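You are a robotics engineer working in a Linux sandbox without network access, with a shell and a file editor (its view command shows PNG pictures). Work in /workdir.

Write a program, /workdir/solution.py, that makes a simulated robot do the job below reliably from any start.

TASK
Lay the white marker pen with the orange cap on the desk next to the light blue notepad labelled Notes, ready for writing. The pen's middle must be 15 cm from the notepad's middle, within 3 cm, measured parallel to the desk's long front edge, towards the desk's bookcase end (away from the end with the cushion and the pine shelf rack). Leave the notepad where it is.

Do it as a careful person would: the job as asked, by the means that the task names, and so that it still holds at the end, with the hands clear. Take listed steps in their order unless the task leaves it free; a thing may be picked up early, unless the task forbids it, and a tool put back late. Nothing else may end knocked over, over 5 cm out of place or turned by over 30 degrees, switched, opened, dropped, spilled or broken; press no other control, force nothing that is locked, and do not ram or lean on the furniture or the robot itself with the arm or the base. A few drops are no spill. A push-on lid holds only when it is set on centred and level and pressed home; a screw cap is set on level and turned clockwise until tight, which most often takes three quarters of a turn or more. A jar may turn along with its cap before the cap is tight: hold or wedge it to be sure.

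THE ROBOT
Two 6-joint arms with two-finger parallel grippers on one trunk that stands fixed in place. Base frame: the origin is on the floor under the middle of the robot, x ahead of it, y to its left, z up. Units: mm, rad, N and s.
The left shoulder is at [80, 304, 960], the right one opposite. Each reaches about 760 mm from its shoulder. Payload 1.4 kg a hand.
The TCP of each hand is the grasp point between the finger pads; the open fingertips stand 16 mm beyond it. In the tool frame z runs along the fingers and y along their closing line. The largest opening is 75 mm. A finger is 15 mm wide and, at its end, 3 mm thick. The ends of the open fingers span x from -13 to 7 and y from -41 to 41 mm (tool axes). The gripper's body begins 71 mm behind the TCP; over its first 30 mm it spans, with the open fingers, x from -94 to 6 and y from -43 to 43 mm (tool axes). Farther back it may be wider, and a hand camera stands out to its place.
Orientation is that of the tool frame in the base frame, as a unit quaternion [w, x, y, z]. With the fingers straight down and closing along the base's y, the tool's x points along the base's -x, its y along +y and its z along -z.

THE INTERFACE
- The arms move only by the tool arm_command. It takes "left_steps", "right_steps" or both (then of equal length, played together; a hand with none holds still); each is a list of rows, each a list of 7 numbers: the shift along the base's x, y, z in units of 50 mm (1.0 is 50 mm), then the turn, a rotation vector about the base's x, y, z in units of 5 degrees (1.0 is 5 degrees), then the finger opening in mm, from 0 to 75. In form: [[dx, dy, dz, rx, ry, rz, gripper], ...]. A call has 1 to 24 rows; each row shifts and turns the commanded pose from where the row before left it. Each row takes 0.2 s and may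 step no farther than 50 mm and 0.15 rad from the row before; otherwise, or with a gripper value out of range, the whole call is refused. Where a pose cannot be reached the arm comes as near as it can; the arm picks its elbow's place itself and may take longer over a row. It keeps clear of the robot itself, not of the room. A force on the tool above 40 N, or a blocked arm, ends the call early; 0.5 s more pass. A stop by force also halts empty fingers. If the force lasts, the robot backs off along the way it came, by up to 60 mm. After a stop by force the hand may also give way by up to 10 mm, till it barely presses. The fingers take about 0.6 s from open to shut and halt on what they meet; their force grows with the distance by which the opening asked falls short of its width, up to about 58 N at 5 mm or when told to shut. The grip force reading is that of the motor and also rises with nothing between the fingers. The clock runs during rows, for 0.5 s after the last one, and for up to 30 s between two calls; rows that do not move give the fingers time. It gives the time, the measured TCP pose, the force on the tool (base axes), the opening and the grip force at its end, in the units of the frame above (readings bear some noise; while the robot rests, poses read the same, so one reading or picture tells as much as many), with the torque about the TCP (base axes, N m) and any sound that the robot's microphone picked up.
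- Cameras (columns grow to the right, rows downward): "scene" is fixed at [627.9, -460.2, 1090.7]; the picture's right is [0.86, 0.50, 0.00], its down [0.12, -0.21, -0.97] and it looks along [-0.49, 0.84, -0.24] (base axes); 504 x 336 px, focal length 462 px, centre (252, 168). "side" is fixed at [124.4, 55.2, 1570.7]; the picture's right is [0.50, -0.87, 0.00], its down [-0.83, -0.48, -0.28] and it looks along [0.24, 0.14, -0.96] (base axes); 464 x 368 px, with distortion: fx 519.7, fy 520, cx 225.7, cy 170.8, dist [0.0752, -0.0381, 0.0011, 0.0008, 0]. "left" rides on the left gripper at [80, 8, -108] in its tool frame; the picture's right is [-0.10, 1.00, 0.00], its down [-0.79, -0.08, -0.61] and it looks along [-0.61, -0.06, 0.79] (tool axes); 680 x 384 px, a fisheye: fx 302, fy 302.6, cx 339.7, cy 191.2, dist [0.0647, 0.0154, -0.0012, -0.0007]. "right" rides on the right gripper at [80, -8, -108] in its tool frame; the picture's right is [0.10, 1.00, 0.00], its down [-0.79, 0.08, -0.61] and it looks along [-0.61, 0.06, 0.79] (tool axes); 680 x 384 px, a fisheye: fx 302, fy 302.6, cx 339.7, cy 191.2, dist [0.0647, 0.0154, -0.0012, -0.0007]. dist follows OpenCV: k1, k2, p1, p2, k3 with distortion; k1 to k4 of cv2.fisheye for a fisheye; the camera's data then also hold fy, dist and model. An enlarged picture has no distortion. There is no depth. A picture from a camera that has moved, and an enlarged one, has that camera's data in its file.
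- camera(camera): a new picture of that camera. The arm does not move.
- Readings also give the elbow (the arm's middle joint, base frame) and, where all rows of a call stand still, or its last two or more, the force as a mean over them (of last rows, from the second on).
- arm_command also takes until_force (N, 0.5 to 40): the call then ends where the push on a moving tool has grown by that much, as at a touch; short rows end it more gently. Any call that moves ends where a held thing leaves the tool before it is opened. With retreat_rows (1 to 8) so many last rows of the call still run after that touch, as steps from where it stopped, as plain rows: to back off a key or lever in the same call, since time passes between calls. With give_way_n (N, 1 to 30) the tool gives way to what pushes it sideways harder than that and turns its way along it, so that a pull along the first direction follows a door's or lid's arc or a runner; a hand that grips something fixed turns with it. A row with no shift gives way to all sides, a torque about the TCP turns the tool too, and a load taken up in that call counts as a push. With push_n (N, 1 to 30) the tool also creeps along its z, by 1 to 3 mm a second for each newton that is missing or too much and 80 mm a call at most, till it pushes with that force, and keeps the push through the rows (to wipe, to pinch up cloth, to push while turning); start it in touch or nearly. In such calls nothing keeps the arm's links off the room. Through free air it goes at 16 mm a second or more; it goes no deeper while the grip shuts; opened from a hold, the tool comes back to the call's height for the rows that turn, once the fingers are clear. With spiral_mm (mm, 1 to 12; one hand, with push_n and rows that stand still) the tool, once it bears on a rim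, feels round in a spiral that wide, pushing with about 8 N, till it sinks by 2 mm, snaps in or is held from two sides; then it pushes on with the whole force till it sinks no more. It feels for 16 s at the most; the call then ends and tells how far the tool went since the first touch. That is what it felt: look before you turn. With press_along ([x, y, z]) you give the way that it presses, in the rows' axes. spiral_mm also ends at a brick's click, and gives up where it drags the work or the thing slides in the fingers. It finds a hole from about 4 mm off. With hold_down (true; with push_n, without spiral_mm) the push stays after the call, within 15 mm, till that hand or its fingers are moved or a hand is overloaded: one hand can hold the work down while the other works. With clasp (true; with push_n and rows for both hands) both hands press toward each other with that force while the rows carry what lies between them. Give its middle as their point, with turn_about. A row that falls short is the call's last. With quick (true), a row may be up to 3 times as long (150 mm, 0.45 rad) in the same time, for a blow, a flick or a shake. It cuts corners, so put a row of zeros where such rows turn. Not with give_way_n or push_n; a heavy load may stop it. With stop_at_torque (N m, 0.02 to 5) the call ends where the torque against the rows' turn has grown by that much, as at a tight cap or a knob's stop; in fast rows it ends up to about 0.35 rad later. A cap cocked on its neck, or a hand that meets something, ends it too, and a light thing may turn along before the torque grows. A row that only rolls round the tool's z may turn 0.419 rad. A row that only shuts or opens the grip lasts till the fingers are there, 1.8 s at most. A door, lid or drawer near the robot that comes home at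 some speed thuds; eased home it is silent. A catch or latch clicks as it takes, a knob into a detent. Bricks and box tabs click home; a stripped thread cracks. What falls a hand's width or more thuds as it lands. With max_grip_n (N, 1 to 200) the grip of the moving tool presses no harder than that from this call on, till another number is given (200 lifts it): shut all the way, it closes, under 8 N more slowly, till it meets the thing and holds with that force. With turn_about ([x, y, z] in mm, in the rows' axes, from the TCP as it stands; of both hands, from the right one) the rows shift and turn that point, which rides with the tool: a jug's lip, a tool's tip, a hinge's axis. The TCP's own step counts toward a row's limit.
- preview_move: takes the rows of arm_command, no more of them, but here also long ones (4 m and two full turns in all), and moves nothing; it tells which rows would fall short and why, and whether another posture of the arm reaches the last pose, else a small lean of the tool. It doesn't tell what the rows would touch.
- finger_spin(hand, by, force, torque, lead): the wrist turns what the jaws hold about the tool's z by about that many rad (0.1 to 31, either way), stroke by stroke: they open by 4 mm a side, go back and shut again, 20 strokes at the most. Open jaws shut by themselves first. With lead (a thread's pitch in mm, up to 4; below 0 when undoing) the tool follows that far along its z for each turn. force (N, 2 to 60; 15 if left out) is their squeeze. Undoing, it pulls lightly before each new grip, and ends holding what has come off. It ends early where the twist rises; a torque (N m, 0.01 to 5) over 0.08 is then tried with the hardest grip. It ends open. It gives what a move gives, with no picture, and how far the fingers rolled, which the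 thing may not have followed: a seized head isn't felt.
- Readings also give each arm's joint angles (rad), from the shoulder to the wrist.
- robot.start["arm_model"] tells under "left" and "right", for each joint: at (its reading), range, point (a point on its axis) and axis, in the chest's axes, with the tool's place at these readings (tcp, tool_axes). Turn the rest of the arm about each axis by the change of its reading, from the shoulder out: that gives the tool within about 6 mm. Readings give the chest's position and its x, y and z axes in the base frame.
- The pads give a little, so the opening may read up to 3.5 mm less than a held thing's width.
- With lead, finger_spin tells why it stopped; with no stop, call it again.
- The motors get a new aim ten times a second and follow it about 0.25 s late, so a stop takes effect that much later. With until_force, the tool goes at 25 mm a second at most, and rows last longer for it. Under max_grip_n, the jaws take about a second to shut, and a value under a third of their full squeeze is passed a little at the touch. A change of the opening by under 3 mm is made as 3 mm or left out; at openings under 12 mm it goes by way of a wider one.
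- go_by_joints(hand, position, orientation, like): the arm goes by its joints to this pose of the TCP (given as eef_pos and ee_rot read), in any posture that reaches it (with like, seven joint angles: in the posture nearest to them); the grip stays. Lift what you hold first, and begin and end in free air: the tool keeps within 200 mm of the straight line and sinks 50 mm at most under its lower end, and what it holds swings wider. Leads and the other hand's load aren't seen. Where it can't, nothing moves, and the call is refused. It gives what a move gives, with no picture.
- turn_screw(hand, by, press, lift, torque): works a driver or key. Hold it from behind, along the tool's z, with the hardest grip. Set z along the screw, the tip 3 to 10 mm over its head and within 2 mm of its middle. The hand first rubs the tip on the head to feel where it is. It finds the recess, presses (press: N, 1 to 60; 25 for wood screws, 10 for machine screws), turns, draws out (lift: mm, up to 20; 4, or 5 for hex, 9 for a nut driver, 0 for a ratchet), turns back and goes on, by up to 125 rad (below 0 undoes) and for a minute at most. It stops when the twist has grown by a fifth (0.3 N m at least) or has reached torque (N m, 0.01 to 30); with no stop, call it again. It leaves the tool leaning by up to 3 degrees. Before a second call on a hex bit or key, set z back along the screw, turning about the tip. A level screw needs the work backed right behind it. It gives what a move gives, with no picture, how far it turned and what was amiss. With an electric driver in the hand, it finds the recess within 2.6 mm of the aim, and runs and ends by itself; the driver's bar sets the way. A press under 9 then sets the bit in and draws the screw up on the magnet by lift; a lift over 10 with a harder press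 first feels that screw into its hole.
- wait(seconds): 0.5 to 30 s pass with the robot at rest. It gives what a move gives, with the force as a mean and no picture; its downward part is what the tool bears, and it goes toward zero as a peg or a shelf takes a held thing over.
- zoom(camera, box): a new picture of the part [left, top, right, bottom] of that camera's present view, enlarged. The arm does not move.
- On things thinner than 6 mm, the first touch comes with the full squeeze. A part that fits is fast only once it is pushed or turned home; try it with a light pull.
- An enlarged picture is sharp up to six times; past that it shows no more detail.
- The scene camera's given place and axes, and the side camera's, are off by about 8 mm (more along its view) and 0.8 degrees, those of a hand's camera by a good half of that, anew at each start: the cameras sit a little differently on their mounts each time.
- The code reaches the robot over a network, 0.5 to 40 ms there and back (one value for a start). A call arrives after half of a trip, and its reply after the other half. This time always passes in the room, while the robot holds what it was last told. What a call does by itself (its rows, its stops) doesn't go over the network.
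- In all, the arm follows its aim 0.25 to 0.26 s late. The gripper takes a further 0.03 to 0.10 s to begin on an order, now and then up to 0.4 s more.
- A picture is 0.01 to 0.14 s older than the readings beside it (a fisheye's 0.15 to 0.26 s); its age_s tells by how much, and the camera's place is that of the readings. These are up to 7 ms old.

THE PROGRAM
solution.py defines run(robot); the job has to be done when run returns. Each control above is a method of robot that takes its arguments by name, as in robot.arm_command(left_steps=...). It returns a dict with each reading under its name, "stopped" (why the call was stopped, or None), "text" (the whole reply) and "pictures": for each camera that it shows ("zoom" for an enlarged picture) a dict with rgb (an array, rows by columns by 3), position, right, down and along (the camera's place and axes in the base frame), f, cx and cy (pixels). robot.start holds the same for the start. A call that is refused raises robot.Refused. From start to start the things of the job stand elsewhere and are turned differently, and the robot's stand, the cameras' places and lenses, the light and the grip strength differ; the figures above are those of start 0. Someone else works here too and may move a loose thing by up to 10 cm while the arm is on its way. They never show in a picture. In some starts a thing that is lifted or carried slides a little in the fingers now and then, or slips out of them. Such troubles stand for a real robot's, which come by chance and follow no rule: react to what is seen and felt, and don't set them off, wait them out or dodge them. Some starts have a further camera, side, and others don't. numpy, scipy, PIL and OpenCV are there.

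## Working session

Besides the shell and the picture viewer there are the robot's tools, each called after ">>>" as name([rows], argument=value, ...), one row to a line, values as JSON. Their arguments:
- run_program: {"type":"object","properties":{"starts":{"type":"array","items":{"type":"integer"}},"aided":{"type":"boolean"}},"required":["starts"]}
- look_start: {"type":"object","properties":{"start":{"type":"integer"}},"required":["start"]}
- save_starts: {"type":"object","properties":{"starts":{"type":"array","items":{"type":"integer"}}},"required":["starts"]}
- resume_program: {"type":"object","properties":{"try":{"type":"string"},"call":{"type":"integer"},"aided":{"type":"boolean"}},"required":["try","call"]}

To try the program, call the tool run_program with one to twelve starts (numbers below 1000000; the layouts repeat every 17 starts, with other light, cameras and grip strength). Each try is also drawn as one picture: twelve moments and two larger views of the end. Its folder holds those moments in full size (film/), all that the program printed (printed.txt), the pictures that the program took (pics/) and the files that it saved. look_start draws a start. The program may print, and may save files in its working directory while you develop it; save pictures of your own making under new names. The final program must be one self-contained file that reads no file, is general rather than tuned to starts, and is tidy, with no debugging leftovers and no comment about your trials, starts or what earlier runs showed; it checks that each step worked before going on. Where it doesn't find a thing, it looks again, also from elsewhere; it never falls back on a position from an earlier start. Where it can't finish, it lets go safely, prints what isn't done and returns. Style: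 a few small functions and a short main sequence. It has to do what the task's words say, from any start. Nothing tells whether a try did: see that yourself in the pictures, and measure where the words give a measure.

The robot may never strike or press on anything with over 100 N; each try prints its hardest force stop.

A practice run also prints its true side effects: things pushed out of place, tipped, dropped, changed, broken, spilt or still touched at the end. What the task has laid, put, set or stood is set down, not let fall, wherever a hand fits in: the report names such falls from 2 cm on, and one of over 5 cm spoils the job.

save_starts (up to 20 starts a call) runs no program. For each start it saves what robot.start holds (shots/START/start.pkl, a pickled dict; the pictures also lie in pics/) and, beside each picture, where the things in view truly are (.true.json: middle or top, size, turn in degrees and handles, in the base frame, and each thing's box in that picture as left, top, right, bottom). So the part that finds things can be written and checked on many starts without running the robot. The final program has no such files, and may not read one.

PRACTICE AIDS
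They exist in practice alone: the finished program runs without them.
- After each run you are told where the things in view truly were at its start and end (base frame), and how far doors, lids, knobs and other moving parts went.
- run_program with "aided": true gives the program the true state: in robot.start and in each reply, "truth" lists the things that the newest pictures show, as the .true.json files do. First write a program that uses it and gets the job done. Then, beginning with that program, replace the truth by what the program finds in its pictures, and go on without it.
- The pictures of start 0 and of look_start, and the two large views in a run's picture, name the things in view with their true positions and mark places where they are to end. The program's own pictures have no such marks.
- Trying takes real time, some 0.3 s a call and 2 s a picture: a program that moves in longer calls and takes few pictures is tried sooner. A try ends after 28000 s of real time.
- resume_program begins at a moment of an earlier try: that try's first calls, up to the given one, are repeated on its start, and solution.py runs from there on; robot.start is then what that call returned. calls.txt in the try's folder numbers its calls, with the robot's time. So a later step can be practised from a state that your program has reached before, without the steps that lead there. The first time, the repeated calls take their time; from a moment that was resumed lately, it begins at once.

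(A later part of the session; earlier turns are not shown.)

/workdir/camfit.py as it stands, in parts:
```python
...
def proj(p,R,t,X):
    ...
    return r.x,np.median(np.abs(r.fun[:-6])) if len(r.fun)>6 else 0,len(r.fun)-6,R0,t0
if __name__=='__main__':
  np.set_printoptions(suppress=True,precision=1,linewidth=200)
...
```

```bash
cd /workdir; ls runs/003_start0 runs/003_start0/pics | head -60; cut -c1-330 runs/003_start0/printed.txt | grep -v '^right_\|^left_\|^chest'
```

```text
runs/003_start0:
calls.txt
film
film.png
log.pkl
pics
printed.txt
solution.py

runs/003_start0/pics:
000_left.json
000_left.png
000_right.json
000_right.png
000_scene.json
000_scene.png
000_side.json
000_side.png
004_right.json
004_right.png
008_right.json
008_right.png
012_right.json
012_right.png
015_right.json
015_right.png
018_right.json
018_right.png
022_right.json
022_right.png
025_right.json
025_right.png
028_right.json
028_right.png
035_left.json
035_left.png
037_left.json
037_left.png
040_left.json
040_left.png
042_left.json
042_left.png
046_left.json
046_left.png
048_left.json
048_left.png
050_left.json
050_left.png
053_left.json
053_left.png
055_left.json
055_left.png
057_left.json
057_left.png
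still right t 0.8 cmd [271.1 -15.9 933.3] err [ 0.1 -0.1  0. ] [-0.   0.  -0.1] F [-0.4, 0.5, 0.2] gap 74.9 0.0 None []
still right t 1.5 cmd [271.1 -15.9 933.3] err [ 0.1 -0.1  0. ] [-0.   0.  -0.1] F [0.4, -0.7, 0.1] gap 74.9 0.0 None []
still right t 2.2 cmd [271.1 -15.9 933.3] err [ 0.1 -0.1  0. ] [-0.   0.  -0.1] F [0.4, 1.1, 0.2] gap 74.9 0.1 None []
clock: 2.2
right joints allow a turn about the tool's z of: [1.222, -2.967]
['stopped', 'text', 'clock', 'left_eef_pos', 'left_ee_rot', 'left_wrist_force', 'left_mean force', 'left_torque', 'left_finger_gap', 'left_gripper_force', 'left_joint angles', 'left_elbow', 'right_eef_pos', 'right_ee_rot', 'right_wrist_force', 'right_mean force', 'right_torque', 'right_finger_gap', 'right_gripper_force', 'right_
taken
right hand would fall short: row 1 (row 1: joint 4 at its end (1 is at the shoulder); short by 322.0 mm and 0.0 rad; no clear posture reaches the last pose from here)
go right t 3.9 cmd [ 350. -100. 1000.] err [-2.5  2.8  2.6] [ 0.3 -0.1  0.1] F [-4.2, -1.8, -1.1] gap 74.9 0.0 None []
still right t 4.6 cmd [ 350. -100. 1000.] err [-1.7  2.   3.3] [ 0.2 -0.3  0. ] F [-4.9, -1.9, -3.4] gap 74.9 0.0 None []
go right t 5.8 cmd [450. -80. 960.] err [-74.1 -14.8  30. ] [  0.5  -0.4 -32.4] F [-6.2, -3.5, -2.5] gap 74.9 0.1 None []
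still right t 6.5 cmd [450. -80. 960.] err [-74.  -14.8  30. ] [  0.5  -0.4 -32.4] F [-5.7, -1.9, -2.6] gap 74.9 0.0 None []
go right t 7.3 cmd [ 420. -100. 1000.] err [-43.9   5.1  -9.9] [  7.9 -13.8 -32.2] F [2.0, 2.3, 1.4] gap 74.9 0.0 None []
still right t 8.0 cmd [ 420. -100. 1000.] err [-44.    5.1 -10. ] [  7.9 -13.7 -32.2] F [0.8, 1.4, 1.2] gap 74.9 0.1 None []
go right t 9.8 cmd [500. -50. 900.] err [-43.9   5.4 -16.8] [ 20.3   0.4 -28.3] F [-0.2, 1.3, 0.0] gap 74.9 0.0 None []
still right t 10.5 cmd [500. -50. 900.] err [-44.    5.4 -16.7] [ 20.3   0.4 -28.3] F [3.3, 1.9, -1.7] gap 74.9 0.1 None []
go right t 12.1 cmd [455.  80. 880.] err [-47.2   3.1  -9.5] [ 22.5   2.2 -27. ] F [-5.1, -5.5, -0.7] gap 74.9 0.0 None []
still right t 12.8 cmd [455.  80. 880.] err [-47.4   3.3  -9.4] [ 22.6   2.2 -26.8] F [-2.4, -4.2, 0.7] gap 74.9 0.0 None []
go right t 13.8 cmd [455.  80. 830.] err [-42.8   7.3  -2.6] [ 23.3   1.7 -26.8] F [0.6, -0.2, 1.5] gap 74.9 0.0 None []
still right t 14.5 cmd [455.  80. 830.] err [-42.8   7.1  -2.6] [ 23.2   1.8 -26.8] F [0.7, 0.4, 0.9] gap 74.9 0.0 None []
touch right t 17.4 cmd [455.  80. 760.] err [-42.3   6.7  23.9] [ 23.2   1.5 -27. ] F [1.5, 1.2, 0.8] gap 40.0 0.0 stopped in row 6 (right hand): the force on the tool changed by as much as was asked; the commanded pose now lies on the row's line, as far along as the tool got []
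clock: 17.4
right joints allow a turn about the tool's z of: [1.396, -2.618]
stopped in row 6 (right hand): the force on the tool changed by as much as was asked; the commanded pose now lies on the row's line, as far along as the tool got
still right t 18.2 cmd [455.  80. 760.] err [-42.2   6.6  24. ] [ 23.2   1.5 -27. ] F [0.4, 0.8, -0.4] gap 40.0 0.0 None []
still right t 18.9 cmd [455.  80. 760.] err [-42.3   6.6  23.9] [ 23.2   1.5 -27. ] F [1.6, 0.7, -0.4] gap 40.0 0.0 None []
up100 right t 20.2 cmd [455.  80. 760.] err [-44.8   2.2 113.2] [ 22.1   2.2 -27.2] F [-0.8, -0.8, -4.6] gap 40.0 0.0 None []
go right t 23.0 cmd [ 330. -200.  950.] err [0.8 3.  5.8] [ 0.3  0.  -0.5] F [-1.1, 1.0, -2.2] gap 74.9 0.0 None []
go left t 24.9 cmd [ 350.  200. 1000.] err [-0.1  0.2 -4.8] [ 0.1  0.8 -0.1] F [-5.3, 2.1, -3.3] gap 74.9 0.1 None []
go left t 26.9 cmd [349. 178. 900.] err [0.1 0.2 0.6] [ 0.1  0.3 -0.1] F [6.2, -2.0, 0.8] gap 74.9 0.1 None []
go left t 28.0 cmd [349. 178. 830.] err [0.9 0.5 3.7] [-0.2 -0.4  0.2] F [1.4, -1.0, 2.0] gap 74.9 0.1 None []
touch left t 31.5 cmd [349. 178. 760.] err [ 1.8  0.  18.5] [-0.2 -0.2  0. ] F [-2.9, 1.0, 1.8] gap 45.1 0.0 stopped in row 7 (left hand): the force on the tool changed by as much as was asked; the commanded pose now lies on the row's line, as far along as the tool got []
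clock: 31.5
left joints allow a turn about the tool's z of: [3.316, -0.873]
stopped in row 7 (left hand): the force on the tool changed by as much as was asked; the commanded pose now lies on the row's line, as far along as the tool got
up3 left t 32.2 cmd [349. 178. 760.] err [ 1.7 -0.4 18.8] [-0.2 -0.2  0. ] F [3.9, -2.2, -0.4] gap 45.1 0.2 None []
shut left t 35.0 cmd [349. 178. 760.] err [ 0.1  0.1 18.2] [-0.   0.1  0. ] F [-3.4, 1.0, 0.5] gap 0.0 34.4 None []
clock: 35.0
left joints allow a turn about the tool's z of: [3.316, -0.873]
up40 left t 36.3 cmd [349. 178. 760.] err [-4.   1.3 53.7] [0.2 1.  0. ] F [-0.4, 0.2, -2.2] gap 0.0 34.8 None []
[{'name': 'marker', 'centre': [415.0, 182.0, 768.0], 'size': [16.0, 140.0, 16.0], 'yaw': -46.0, 'tilt': 0, 'foot_top_z': [760.0, 776.0]}, {'name': 'white desk wing', 'top': [707.0, 71.0, 760.0], 'size': [1260.0, 640.0], 'yaw': -45.0}, {'name': 'desk stamp drawer', 'centre': [442.0, 182.0, 650.0], 'handles': [[286.0, 26.0, 672.0]
over left t 37.9 cmd [349. 178. 760.] err [106.9 -98.1  64.9] [-0.4 -0.3  0. ] F [-8.8, 5.1, -0.4] gap 0.0 35.3 None []
down left t 40.8 cmd [349. 178. 760.] err [110.1 -99.4  18.7] [-0.4 -0.4  0. ] F [1.0, 0.3, 0.0] gap 0.0 35.4 stopped in row 6 (left hand): the force on the tool changed by as much as was asked; the commanded pose now lies on the row's line, as far along as the tool got []
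open left t 42.0 cmd [349. 178. 760.] err [106.5 -92.7  19.8] [ 1.   0.3 -0.3] F [-4.1, 1.7, 0.2] gap 45.4 0.0 None []
up left t 43.7 cmd [349. 178. 760.] err [105.4 -92.9 127.4] [ 1.2  0.9 -0.2] F [-3.9, 1.6, -2.3] gap 45.4 0.2 None []
```

View /workdir/runs/003_start0/film.png

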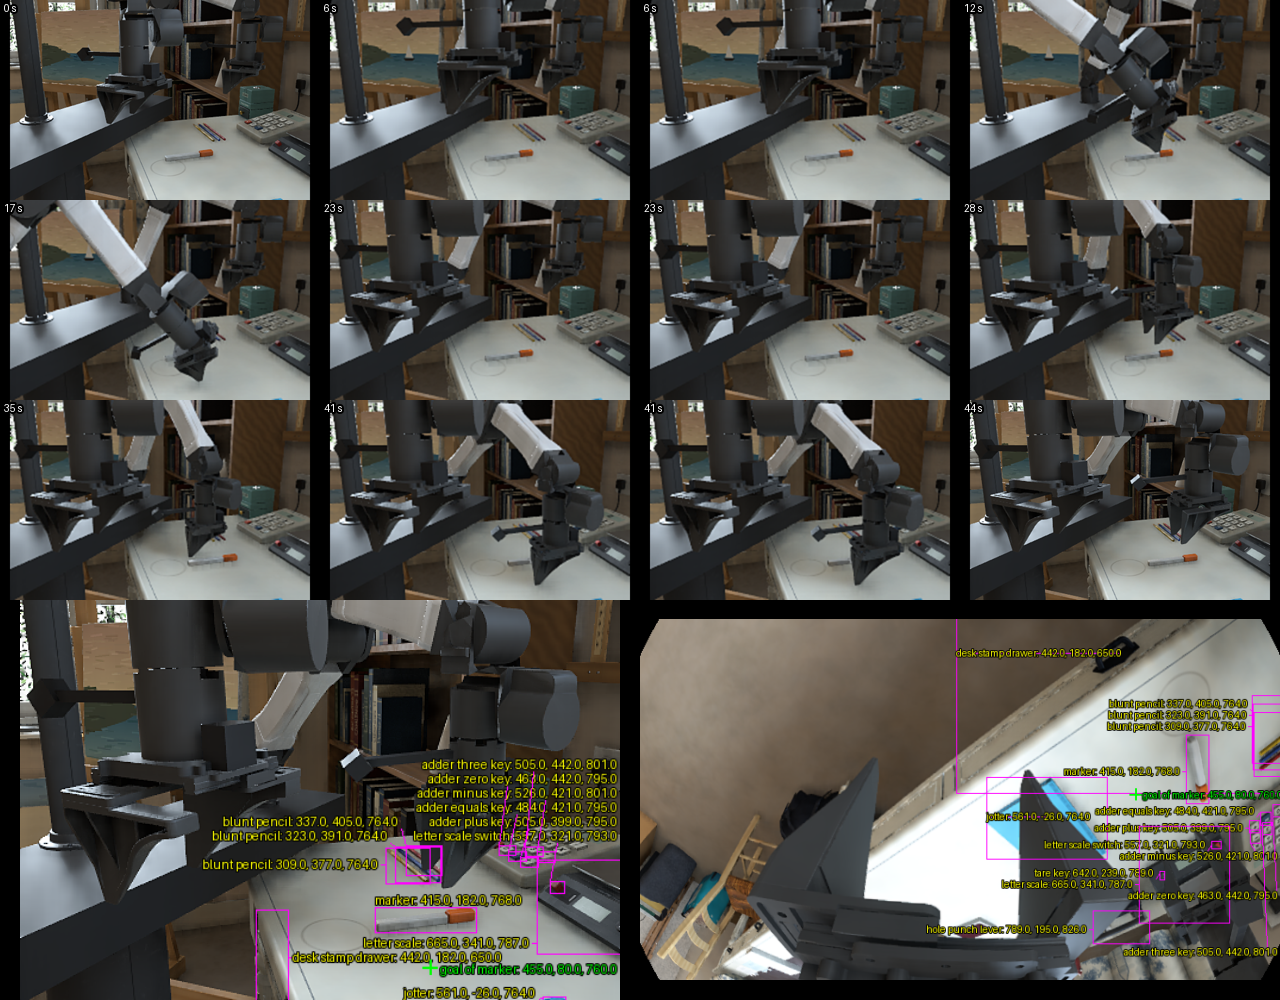

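```bash
cd /workdir; cat runs/003_start0/calls.txt | cut -c1-200 | head -20; python3 -c "
import pickle
st,log=pickle.load(open('runs/003_start0/log.pkl','rb'))
for i,(tag,h,r) in enumerate(log):
    t=[l for l in r['text'].split('\n') if not l.startswith(('left_','right_','chest','clock'))]
    m=[x['centre'] for x in r.get('truth',[]) if x['name']=='marker']
    print(i,tag,h,r.get('clock'),m,t, r.get(h+'_joint angles'))
print(list(log[3][2]))
print(log[4][2]['text'])
" | cut -c1-420
```

```text
1 0.8 s arm_command
2 1.5 s arm_command
3 2.2 s arm_command
4 2.2 s camera
5 2.3 s preview_move
6 3.9 s arm_command
7 4.6 s arm_command
8 4.7 s camera
9 5.8 s arm_command
10 6.5 s arm_command
11 6.5 s camera
12 7.3 s arm_command
13 8.0 s arm_command
14 8.0 s camera
15 9.8 s arm_command
16 10.5 s arm_command
17 10.5 s camera
18 12.1 s arm_command
19 12.8 s arm_command
20 12.8 s camera
0 still right 0.8 [[349.0, 178.0, 768.0]] ["right joints allow a turn about the tool's z of: [1.222, -2.967]"] [0.836, 0.431, 0.0, 1.485, 1.222, 1.564, 0.831]
1 still right 1.5 [[349.0, 178.0, 768.0]] ["right joints allow a turn about the tool's z of: [1.222, -2.967]"] [0.836, 0.431, 0.0, 1.485, 1.222, 1.564, 0.831]
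2 still right 2.2 [[349.0, 178.0, 768.0]] ["right joints allow a turn about the tool's z of: [1.222, -2.967]"] [0.836, 0.431, 0.0, 1.485, 1.222, 1.564, 0.831]
3 pic right None [[349.0, 178.0, 768.0]] ['taken'] None
4 go right 3.9 [[349.0, 178.0, 768.0]] ["right joints allow a turn about the tool's z of: [1.396, -2.618]"] [0.548, 0.471, 0.0, 1.148, 1.517, 1.567, 0.546]
5 still right 4.6 [[349.0, 178.0, 768.0]] ["right joints allow a turn about the tool's z of: [1.396, -2.618]"] [0.546, 0.471, 0.0, 1.147, 1.518, 1.569, 0.545]
6 pic right None [[349.0, 178.0, 768.0]] ['taken'] None
7 go right 5.8 [[349.0, 178.0, 768.0]] ['right hand out of reach, approached as far as the arm can: row 3 (row 3: joint 4 at its end (1 is at the shoulder); short by 17.0 mm and 0.105 rad)', "right joints allow a turn about the tool's z of: [1.745, -2.443]"] [0.539, 0.599, 0.0, 1.002, 1.529, 1.569, 0.318]
8 still right 6.5 [[349.0, 178.0, 768.0]] ["right joints allow a turn about the tool's z of: [1.745, -2.443]"] [0.538, 0.599, 0.0, 1.002, 1.529, 1.569, 0.318]
9 pic right None [[349.0, 178.0, 768.0]] ['taken'] None
10 go right 7.3 [[349.0, 178.0, 768.0]] ['right hand out of reach, approached as far as the arm can: row 1 (row 1: joint 4 at its end (1 is at the shoulder); short by 17.0 mm and 0.087 rad)', "right joints allow a turn about the tool's z of: [1.745, -2.443]"] [0.538, 0.599, 0.0, 1.002, 1.529, 1.569, 0.318]
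11 still right 8.0 [[349.0, 178.0, 768.0]] ["right joints allow a turn about the tool's z of: [1.745, -2.443]"] [0.538, 0.599, 0.0, 1.002, 1.529, 1.569, 0.318]
12 pic right None [[349.0, 178.0, 768.0]] ['taken'] None
13 go right 9.8 [[349.0, 178.0, 768.0]] ["right joints allow a turn about the tool's z of: [1.745, -2.443]"] [0.485, 0.473, 0.0, 1.709, 0.38, 1.401, 0.305]
14 still right 10.5 [[349.0, 178.0, 768.0]] ["right joints allow a turn about the tool's z of: [1.745, -2.443]"] [0.485, 0.473, 0.0, 1.709, 0.38, 1.403, 0.305]
15 pic right None [[349.0, 178.0, 768.0]] ['taken'] None
16 go right 12.1 [[349.0, 178.0, 768.0]] ["right joints allow a turn about the tool's z of: [1.396, -2.618]"] [0.787, 0.567, 0.0, 1.67, 0.208, 1.567, 0.56]
17 still right 12.8 [[349.0, 178.0, 768.0]] ["right joints allow a turn about the tool's z of: [1.396, -2.618]"] [0.787, 0.565, 0.0, 1.67, 0.208, 1.566, 0.559]
18 pic right None [[349.0, 178.0, 768.0]] ['taken'] None
19 go right 13.8 [[349.0, 178.0, 768.0]] ["right joints allow a turn about the tool's z of: [1.396, -2.618]"] [0.787, 0.658, 0.0, 1.719, 0.054, 1.566, 0.56]
20 still right 14.5 [[349.0, 178.0, 768.0]] ["right joints allow a turn about the tool's z of: [1.396, -2.618]"] [0.787, 0.658, 0.0, 1.719, 0.054, 1.566, 0.56]
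21 pic right None [[349.0, 178.0, 768.0]] ['taken'] None
22 touch right 17.4 [[349.0, 178.0, 768.0]] ["right joints allow a turn about the tool's z of: [1.396, -2.618]", "stopped in row 6 (right hand): the force on the tool changed by as much as was asked; the commanded pose now lies on the row's line, as far along as the tool got"] [0.787, 0.756, 0.0, 1.754, -0.08, 1.573, 0.56]
23 pic right None [[349.0, 178.0, 768.0]] ['taken'] None
24 still right 18.2 [[349.0, 178.0, 768.0]] ["right joints allow a turn about the tool's z of: [1.396, -2.618]"] [0.787, 0.754, 0.0, 1.754, -0.079, 1.573, 0.56]
25 still right 18.9 [[349.0, 178.0, 768.0]] ["right joints allow a turn about the tool's z of: [1.396, -2.618]"] [0.787, 0.754, 0.0, 1.754, -0.079, 1.571, 0.56]
26 up100 right 20.2 [[349.0, 178.0, 768.0]] ["right joints allow a turn about the tool's z of: [1.396, -2.618]"] [0.784, 0.571, 0.0, 1.648, 0.236, 1.571, 0.559]
27 go right 23.0 [[349.0, 178.0, 768.0]] ["right joints allow a turn about the tool's z of: [1.745, -2.443]"] [0.312, 0.227, 0.0, 1.669, 1.244, 1.566, 0.319]
28 go left 24.9 [[349.0, 178.0, 768.0]] ["left joints allow a turn about the tool's z of: [2.443, -1.745]"] [0.29, 0.311, 0.0, 1.407, 1.438, 1.569, 0.288]
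29 pic left None [[349.0, 178.0, 768.0]] ['taken'] None
30 go left 26.9 [[349.0, 178.0, 768.0]] ["left joints allow a turn about the tool's z of: [3.316, -0.873]"] [0.276, 0.279, 0.0, 1.826, 1.042, 1.571, 1.059]
31 pic left None [[349.0, 178.0, 768.0]] ['taken'] None
32 go left 28.0 [[349.0, 178.0, 768.0]] ["left joints allow a turn about the tool's z of: [3.316, -0.873]"] [0.274, 0.372, 0.0, 1.99, 0.77, 1.569, 1.059]
33 pic left None [[349.0, 178.0, 768.0]] ['taken'] None
34 touch left 31.5 [[415.0, 182.0, 768.0]] ["left joints allow a turn about the tool's z of: [3.316, -0.873]", "stopped in row 7 (left hand): the force on the tool changed by as much as was asked; the commanded pose now lies on the row's line, as far along as the tool got"] [0.274, 0.511, 0.0, 2.049, 0.579, 1.569, 1.059]
35 pic left None [[415.0, 182.0, 768.0]] ['taken'] None
36 up3 left 32.2 [[415.0, 182.0, 768.0]] ["left joints allow a turn about the tool's z of: [3.316, -0.873]"] [0.276, 0.51, 0.0, 2.049, 0.579, 1.569, 1.061]
37 shut left 35.0 [[415.0, 182.0, 768.0]] ["left joints allow a turn about the tool's z of: [3.316, -0.873]"] [0.276, 0.51, 0.0, 2.051, 0.583, 1.569, 1.061]
38 pic left None [[415.0, 182.0, 768.0]] ['taken'] None
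39 up40 left 36.3 [[415.0, 182.0, 768.0]] ["left joints allow a turn about the tool's z of: [3.316, -0.873]"] [0.276, 0.421, 0.0, 2.014, 0.723, 1.569, 1.061]
40 pic left None [[415.0, 182.0, 768.0]] ['taken'] None
41 over left 37.9 [[415.0, 182.0, 768.0]] ["left joints allow a turn about the tool's z of: [3.316, -0.698]"] [0.415, 0.869, 0.0, 1.203, 1.063, 1.567, 1.201]
42 pic left None [[415.0, 182.0, 768.0]] ['taken'] None
43 down left 40.8 [[415.0, 182.0, 768.0]] ["left joints allow a turn about the tool's z of: [3.316, -0.698]", "stopped in row 6 (left hand): the force on the tool changed by as much as was asked; the commanded pose now lies on the row's line, as far along as the tool got"] [0.415, 0.946, 0.0, 1.251, 0.932, 1.567, 1.203]
44 pic left None [[415.0, 182.0, 768.0]] ['taken'] None
45 open left 42.0 [[415.0, 182.0, 768.0]] ["left joints allow a turn about the tool's z of: [3.316, -0.698]"] [0.412, 0.942, 0.0, 1.253, 0.956, 1.585, 1.192]
46 pic left None [[415.0, 182.0, 768.0]] ['taken'] None
47 up left 43.7 [[415.0, 182.0, 768.0]] ["left joints allow a turn about the tool's z of: [3.316, -0.698]"] [0.412, 0.841, 0.0, 1.002, 1.321, 1.585, 1.196]
48 pic left None [[415.0, 182.0, 768.0]] ['taken'] None
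['stopped', 'text', 'taken', 'truth', 'pictures']
clock: 3.9
left_eef_pos: [393.2, 377.5, 932.0]
left_ee_rot: [0.0, 0.004, 1.0, 0.004]
left_wrist_force: [-0.1, -0.7, -0.4]
left_torque: [-0.02, 0.01, 0.03]
left_finger_gap: 74.9
left_gripper_force: 0.1
left_joint angles: [-0.199, 0.445, 0.0, 1.468, 1.227, 1.58, -0.208]
left_elbow: [191.0, 326.0, 1198.0]
right_eef_pos: [347.5, -97.2, 1002.6]
right_ee_rot: [0.001, -0.001, 1.0, 0.003]
right_wrist_force: [-4.2, -1.8, -1.1]
right_torque: [0.11, 0.01, 0.04]
right_finger_gap: 74.9
right_gripper_force: 0.0
right_joint angles: [0.548, 0.471, 0.0, 1.148, 1.517, 1.567, 0.546]
right_elbow: [179.0, -227.0, 1195.2]
right joints allow a turn about the tool's z of: [1.396, -2.618]
chest position: [0.0, 0.1, 960.1]
chest axes: [[1.0, 0.0, 0.0], [0.0, 1.0, 0.0], [0.0, 0.0, 1.0]]
```

```bash
cd /workdir; cat > sheet.py <<'E'
import sys,cv2,numpy as np,os
def sheet(ims,name,cols=3,w=None,labels=None):
    w=w or ims[0].shape[1];h=max(int(i.shape[0]*w/i.shape[1]) for i in ims)
    out=[]
    for k,i in enumerate(ims):
        i=cv2.resize(i,(w,int(i.shape[0]*w/i.shape[1])),interpolation=cv2.INTER_AREA if w<i.shape[1] else cv2.INTER_CUBIC)
        c=np.zeros((h,w,3),np.uint8);c[:i.shape[0]]=i
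        if labels: cv2.putText(c,str(labels[k]),(4,16),0,0.5,(0,255,255),2)
        out.append(c)
    while len(out)%cols: out.append(np.zeros((h,w,3),np.uint8))
    cv2.imwrite(name,np.vstack([np.hstack(out[i:i+cols]) for i in range(0,len(out),cols)]))
if __name__=='__main__':
    fs=sys.argv[4:]
    sheet([cv2.imread(f) for f in fs],sys.argv[1],int(sys.argv[2]),int(sys.argv[3]),[f.split('/')[1][:14]+' '+os.path.basename(f)[:-4] for f in fs])
E
python3 sheet.py view/a.png 3 560 runs/003_start0/pics/{008,018,025,028}_right.png runs/003_start0/pics/{035,037,040,042,046,048,050,053}_left.png
```

```text
(no output)
```

View /workdir/view/a.png

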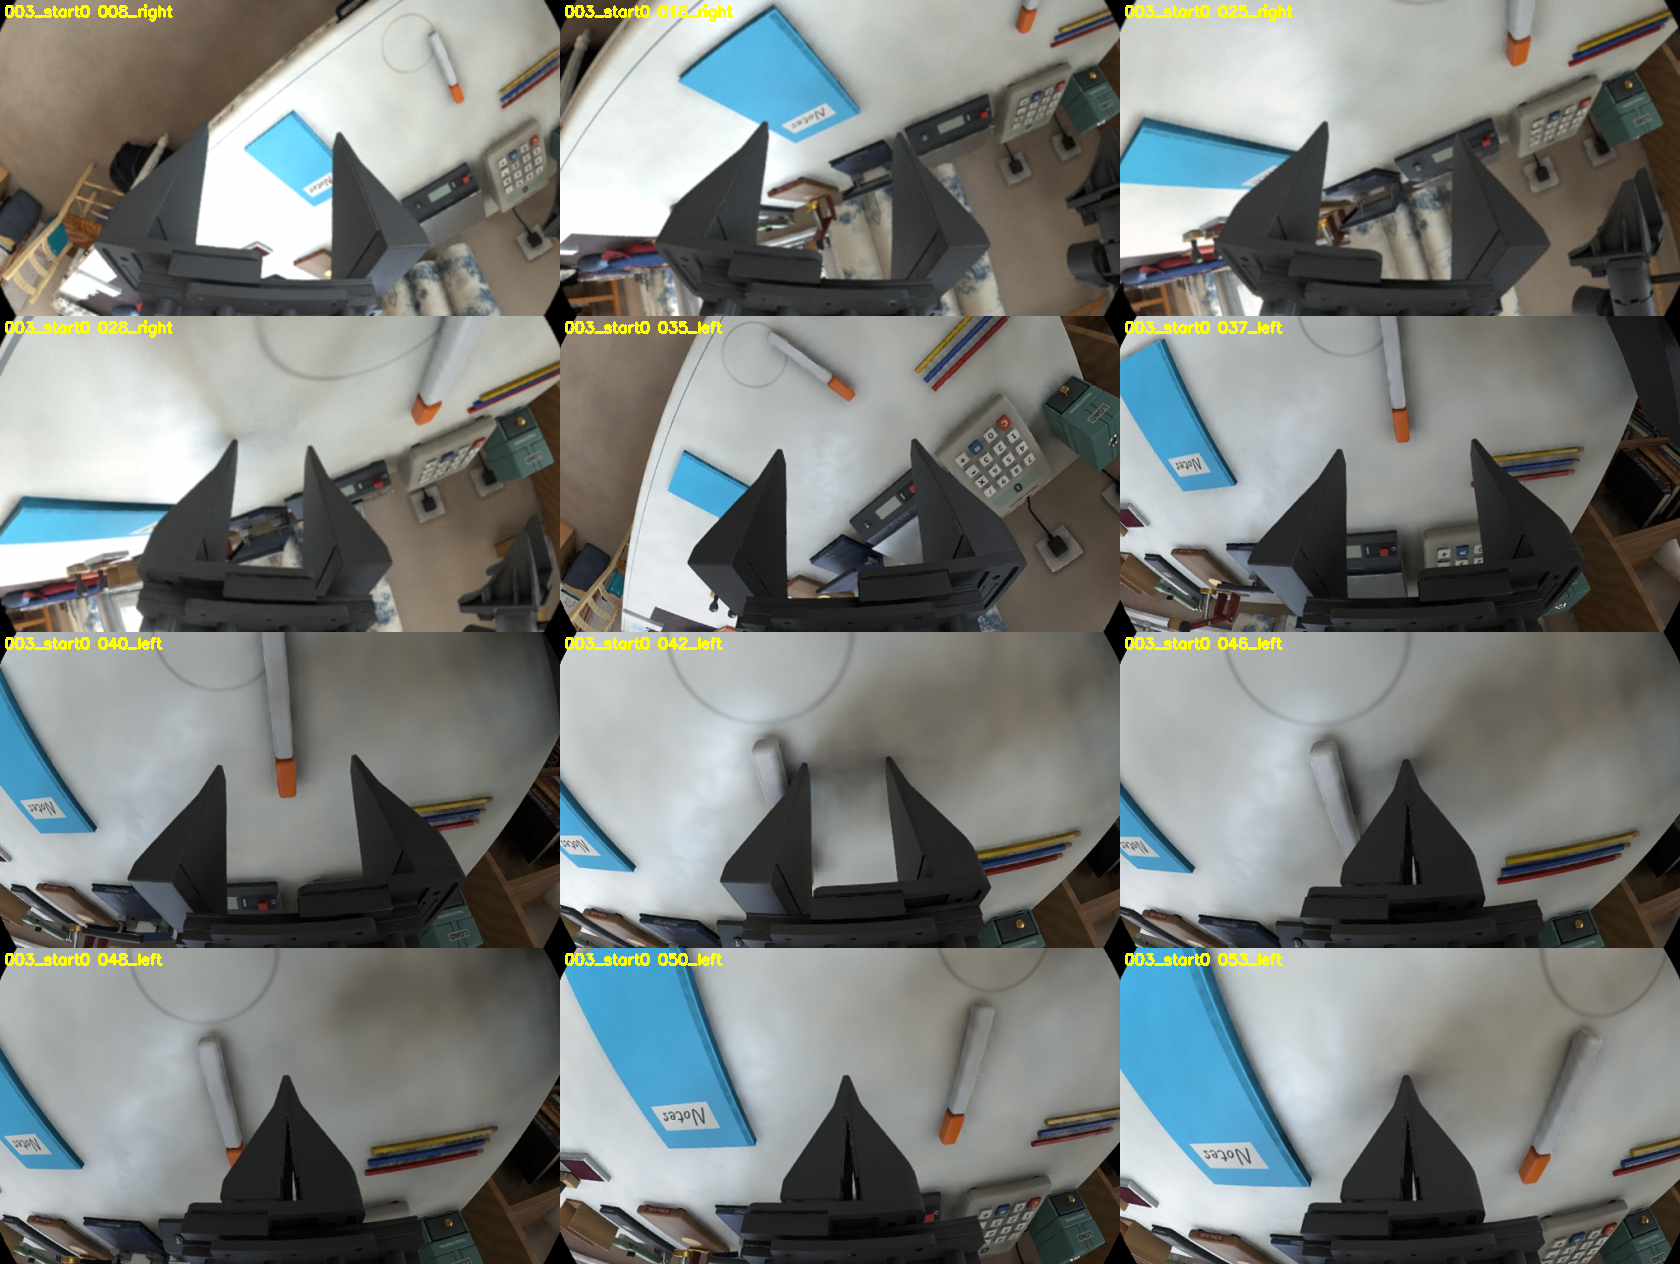

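```bash
cd /workdir; cat > top.py <<'E'
import pickle,json,cv2,numpy as np
from camfit import proj
from sheet import sheet
def top(p,c,half,z,res=1.,yaw=0):
    R=np.array([p['right'],p['down'],p['along']]).T
    g=np.arange(-half,half,res);a=np.radians(yaw)
    u,v=np.meshgrid(g,-g)
    X=np.stack([c[0]+u*np.cos(a)-v*np.sin(a),c[1]+u*np.sin(a)+v*np.cos(a),u*0+z],-1)
    m=proj(p,R,np.array(p['position']),X).astype(np.float32)
    return cv2.remap(p['rgb'],m[...,0],m[...,1],cv2.INTER_CUBIC)
if __name__=='__main__':
    st,log=pickle.load(open('runs/003_start0/log.pkl','rb'))
    ims=[]
    for i,c in ((29,(349,178)),(31,(349,178)),(48,(415,182)),(6,(349,178))):
        p=list(log[i][2]['pictures'].values())[0];ims.append(top(p,c,100,772,.5,-45))
    for i in (15,48,6):
        p=list(log[i][2]['pictures'].values())[0];ims.append(top(p,(561,-26),160,768,.8,-45))
    ims.append(top(st['pictures']['side'],(349,178),100,772,.5,-45))
    for i in ims:
        cv2.line(i,(200,0),(200,12),(255,0,0));cv2.drawMarker(i,(200,200),(255,0,0),0,8)
    sheet([i[:,:,::-1] for i in ims],'view/a.png',4)
E
python3 top.py
```

```text
(no output)
```

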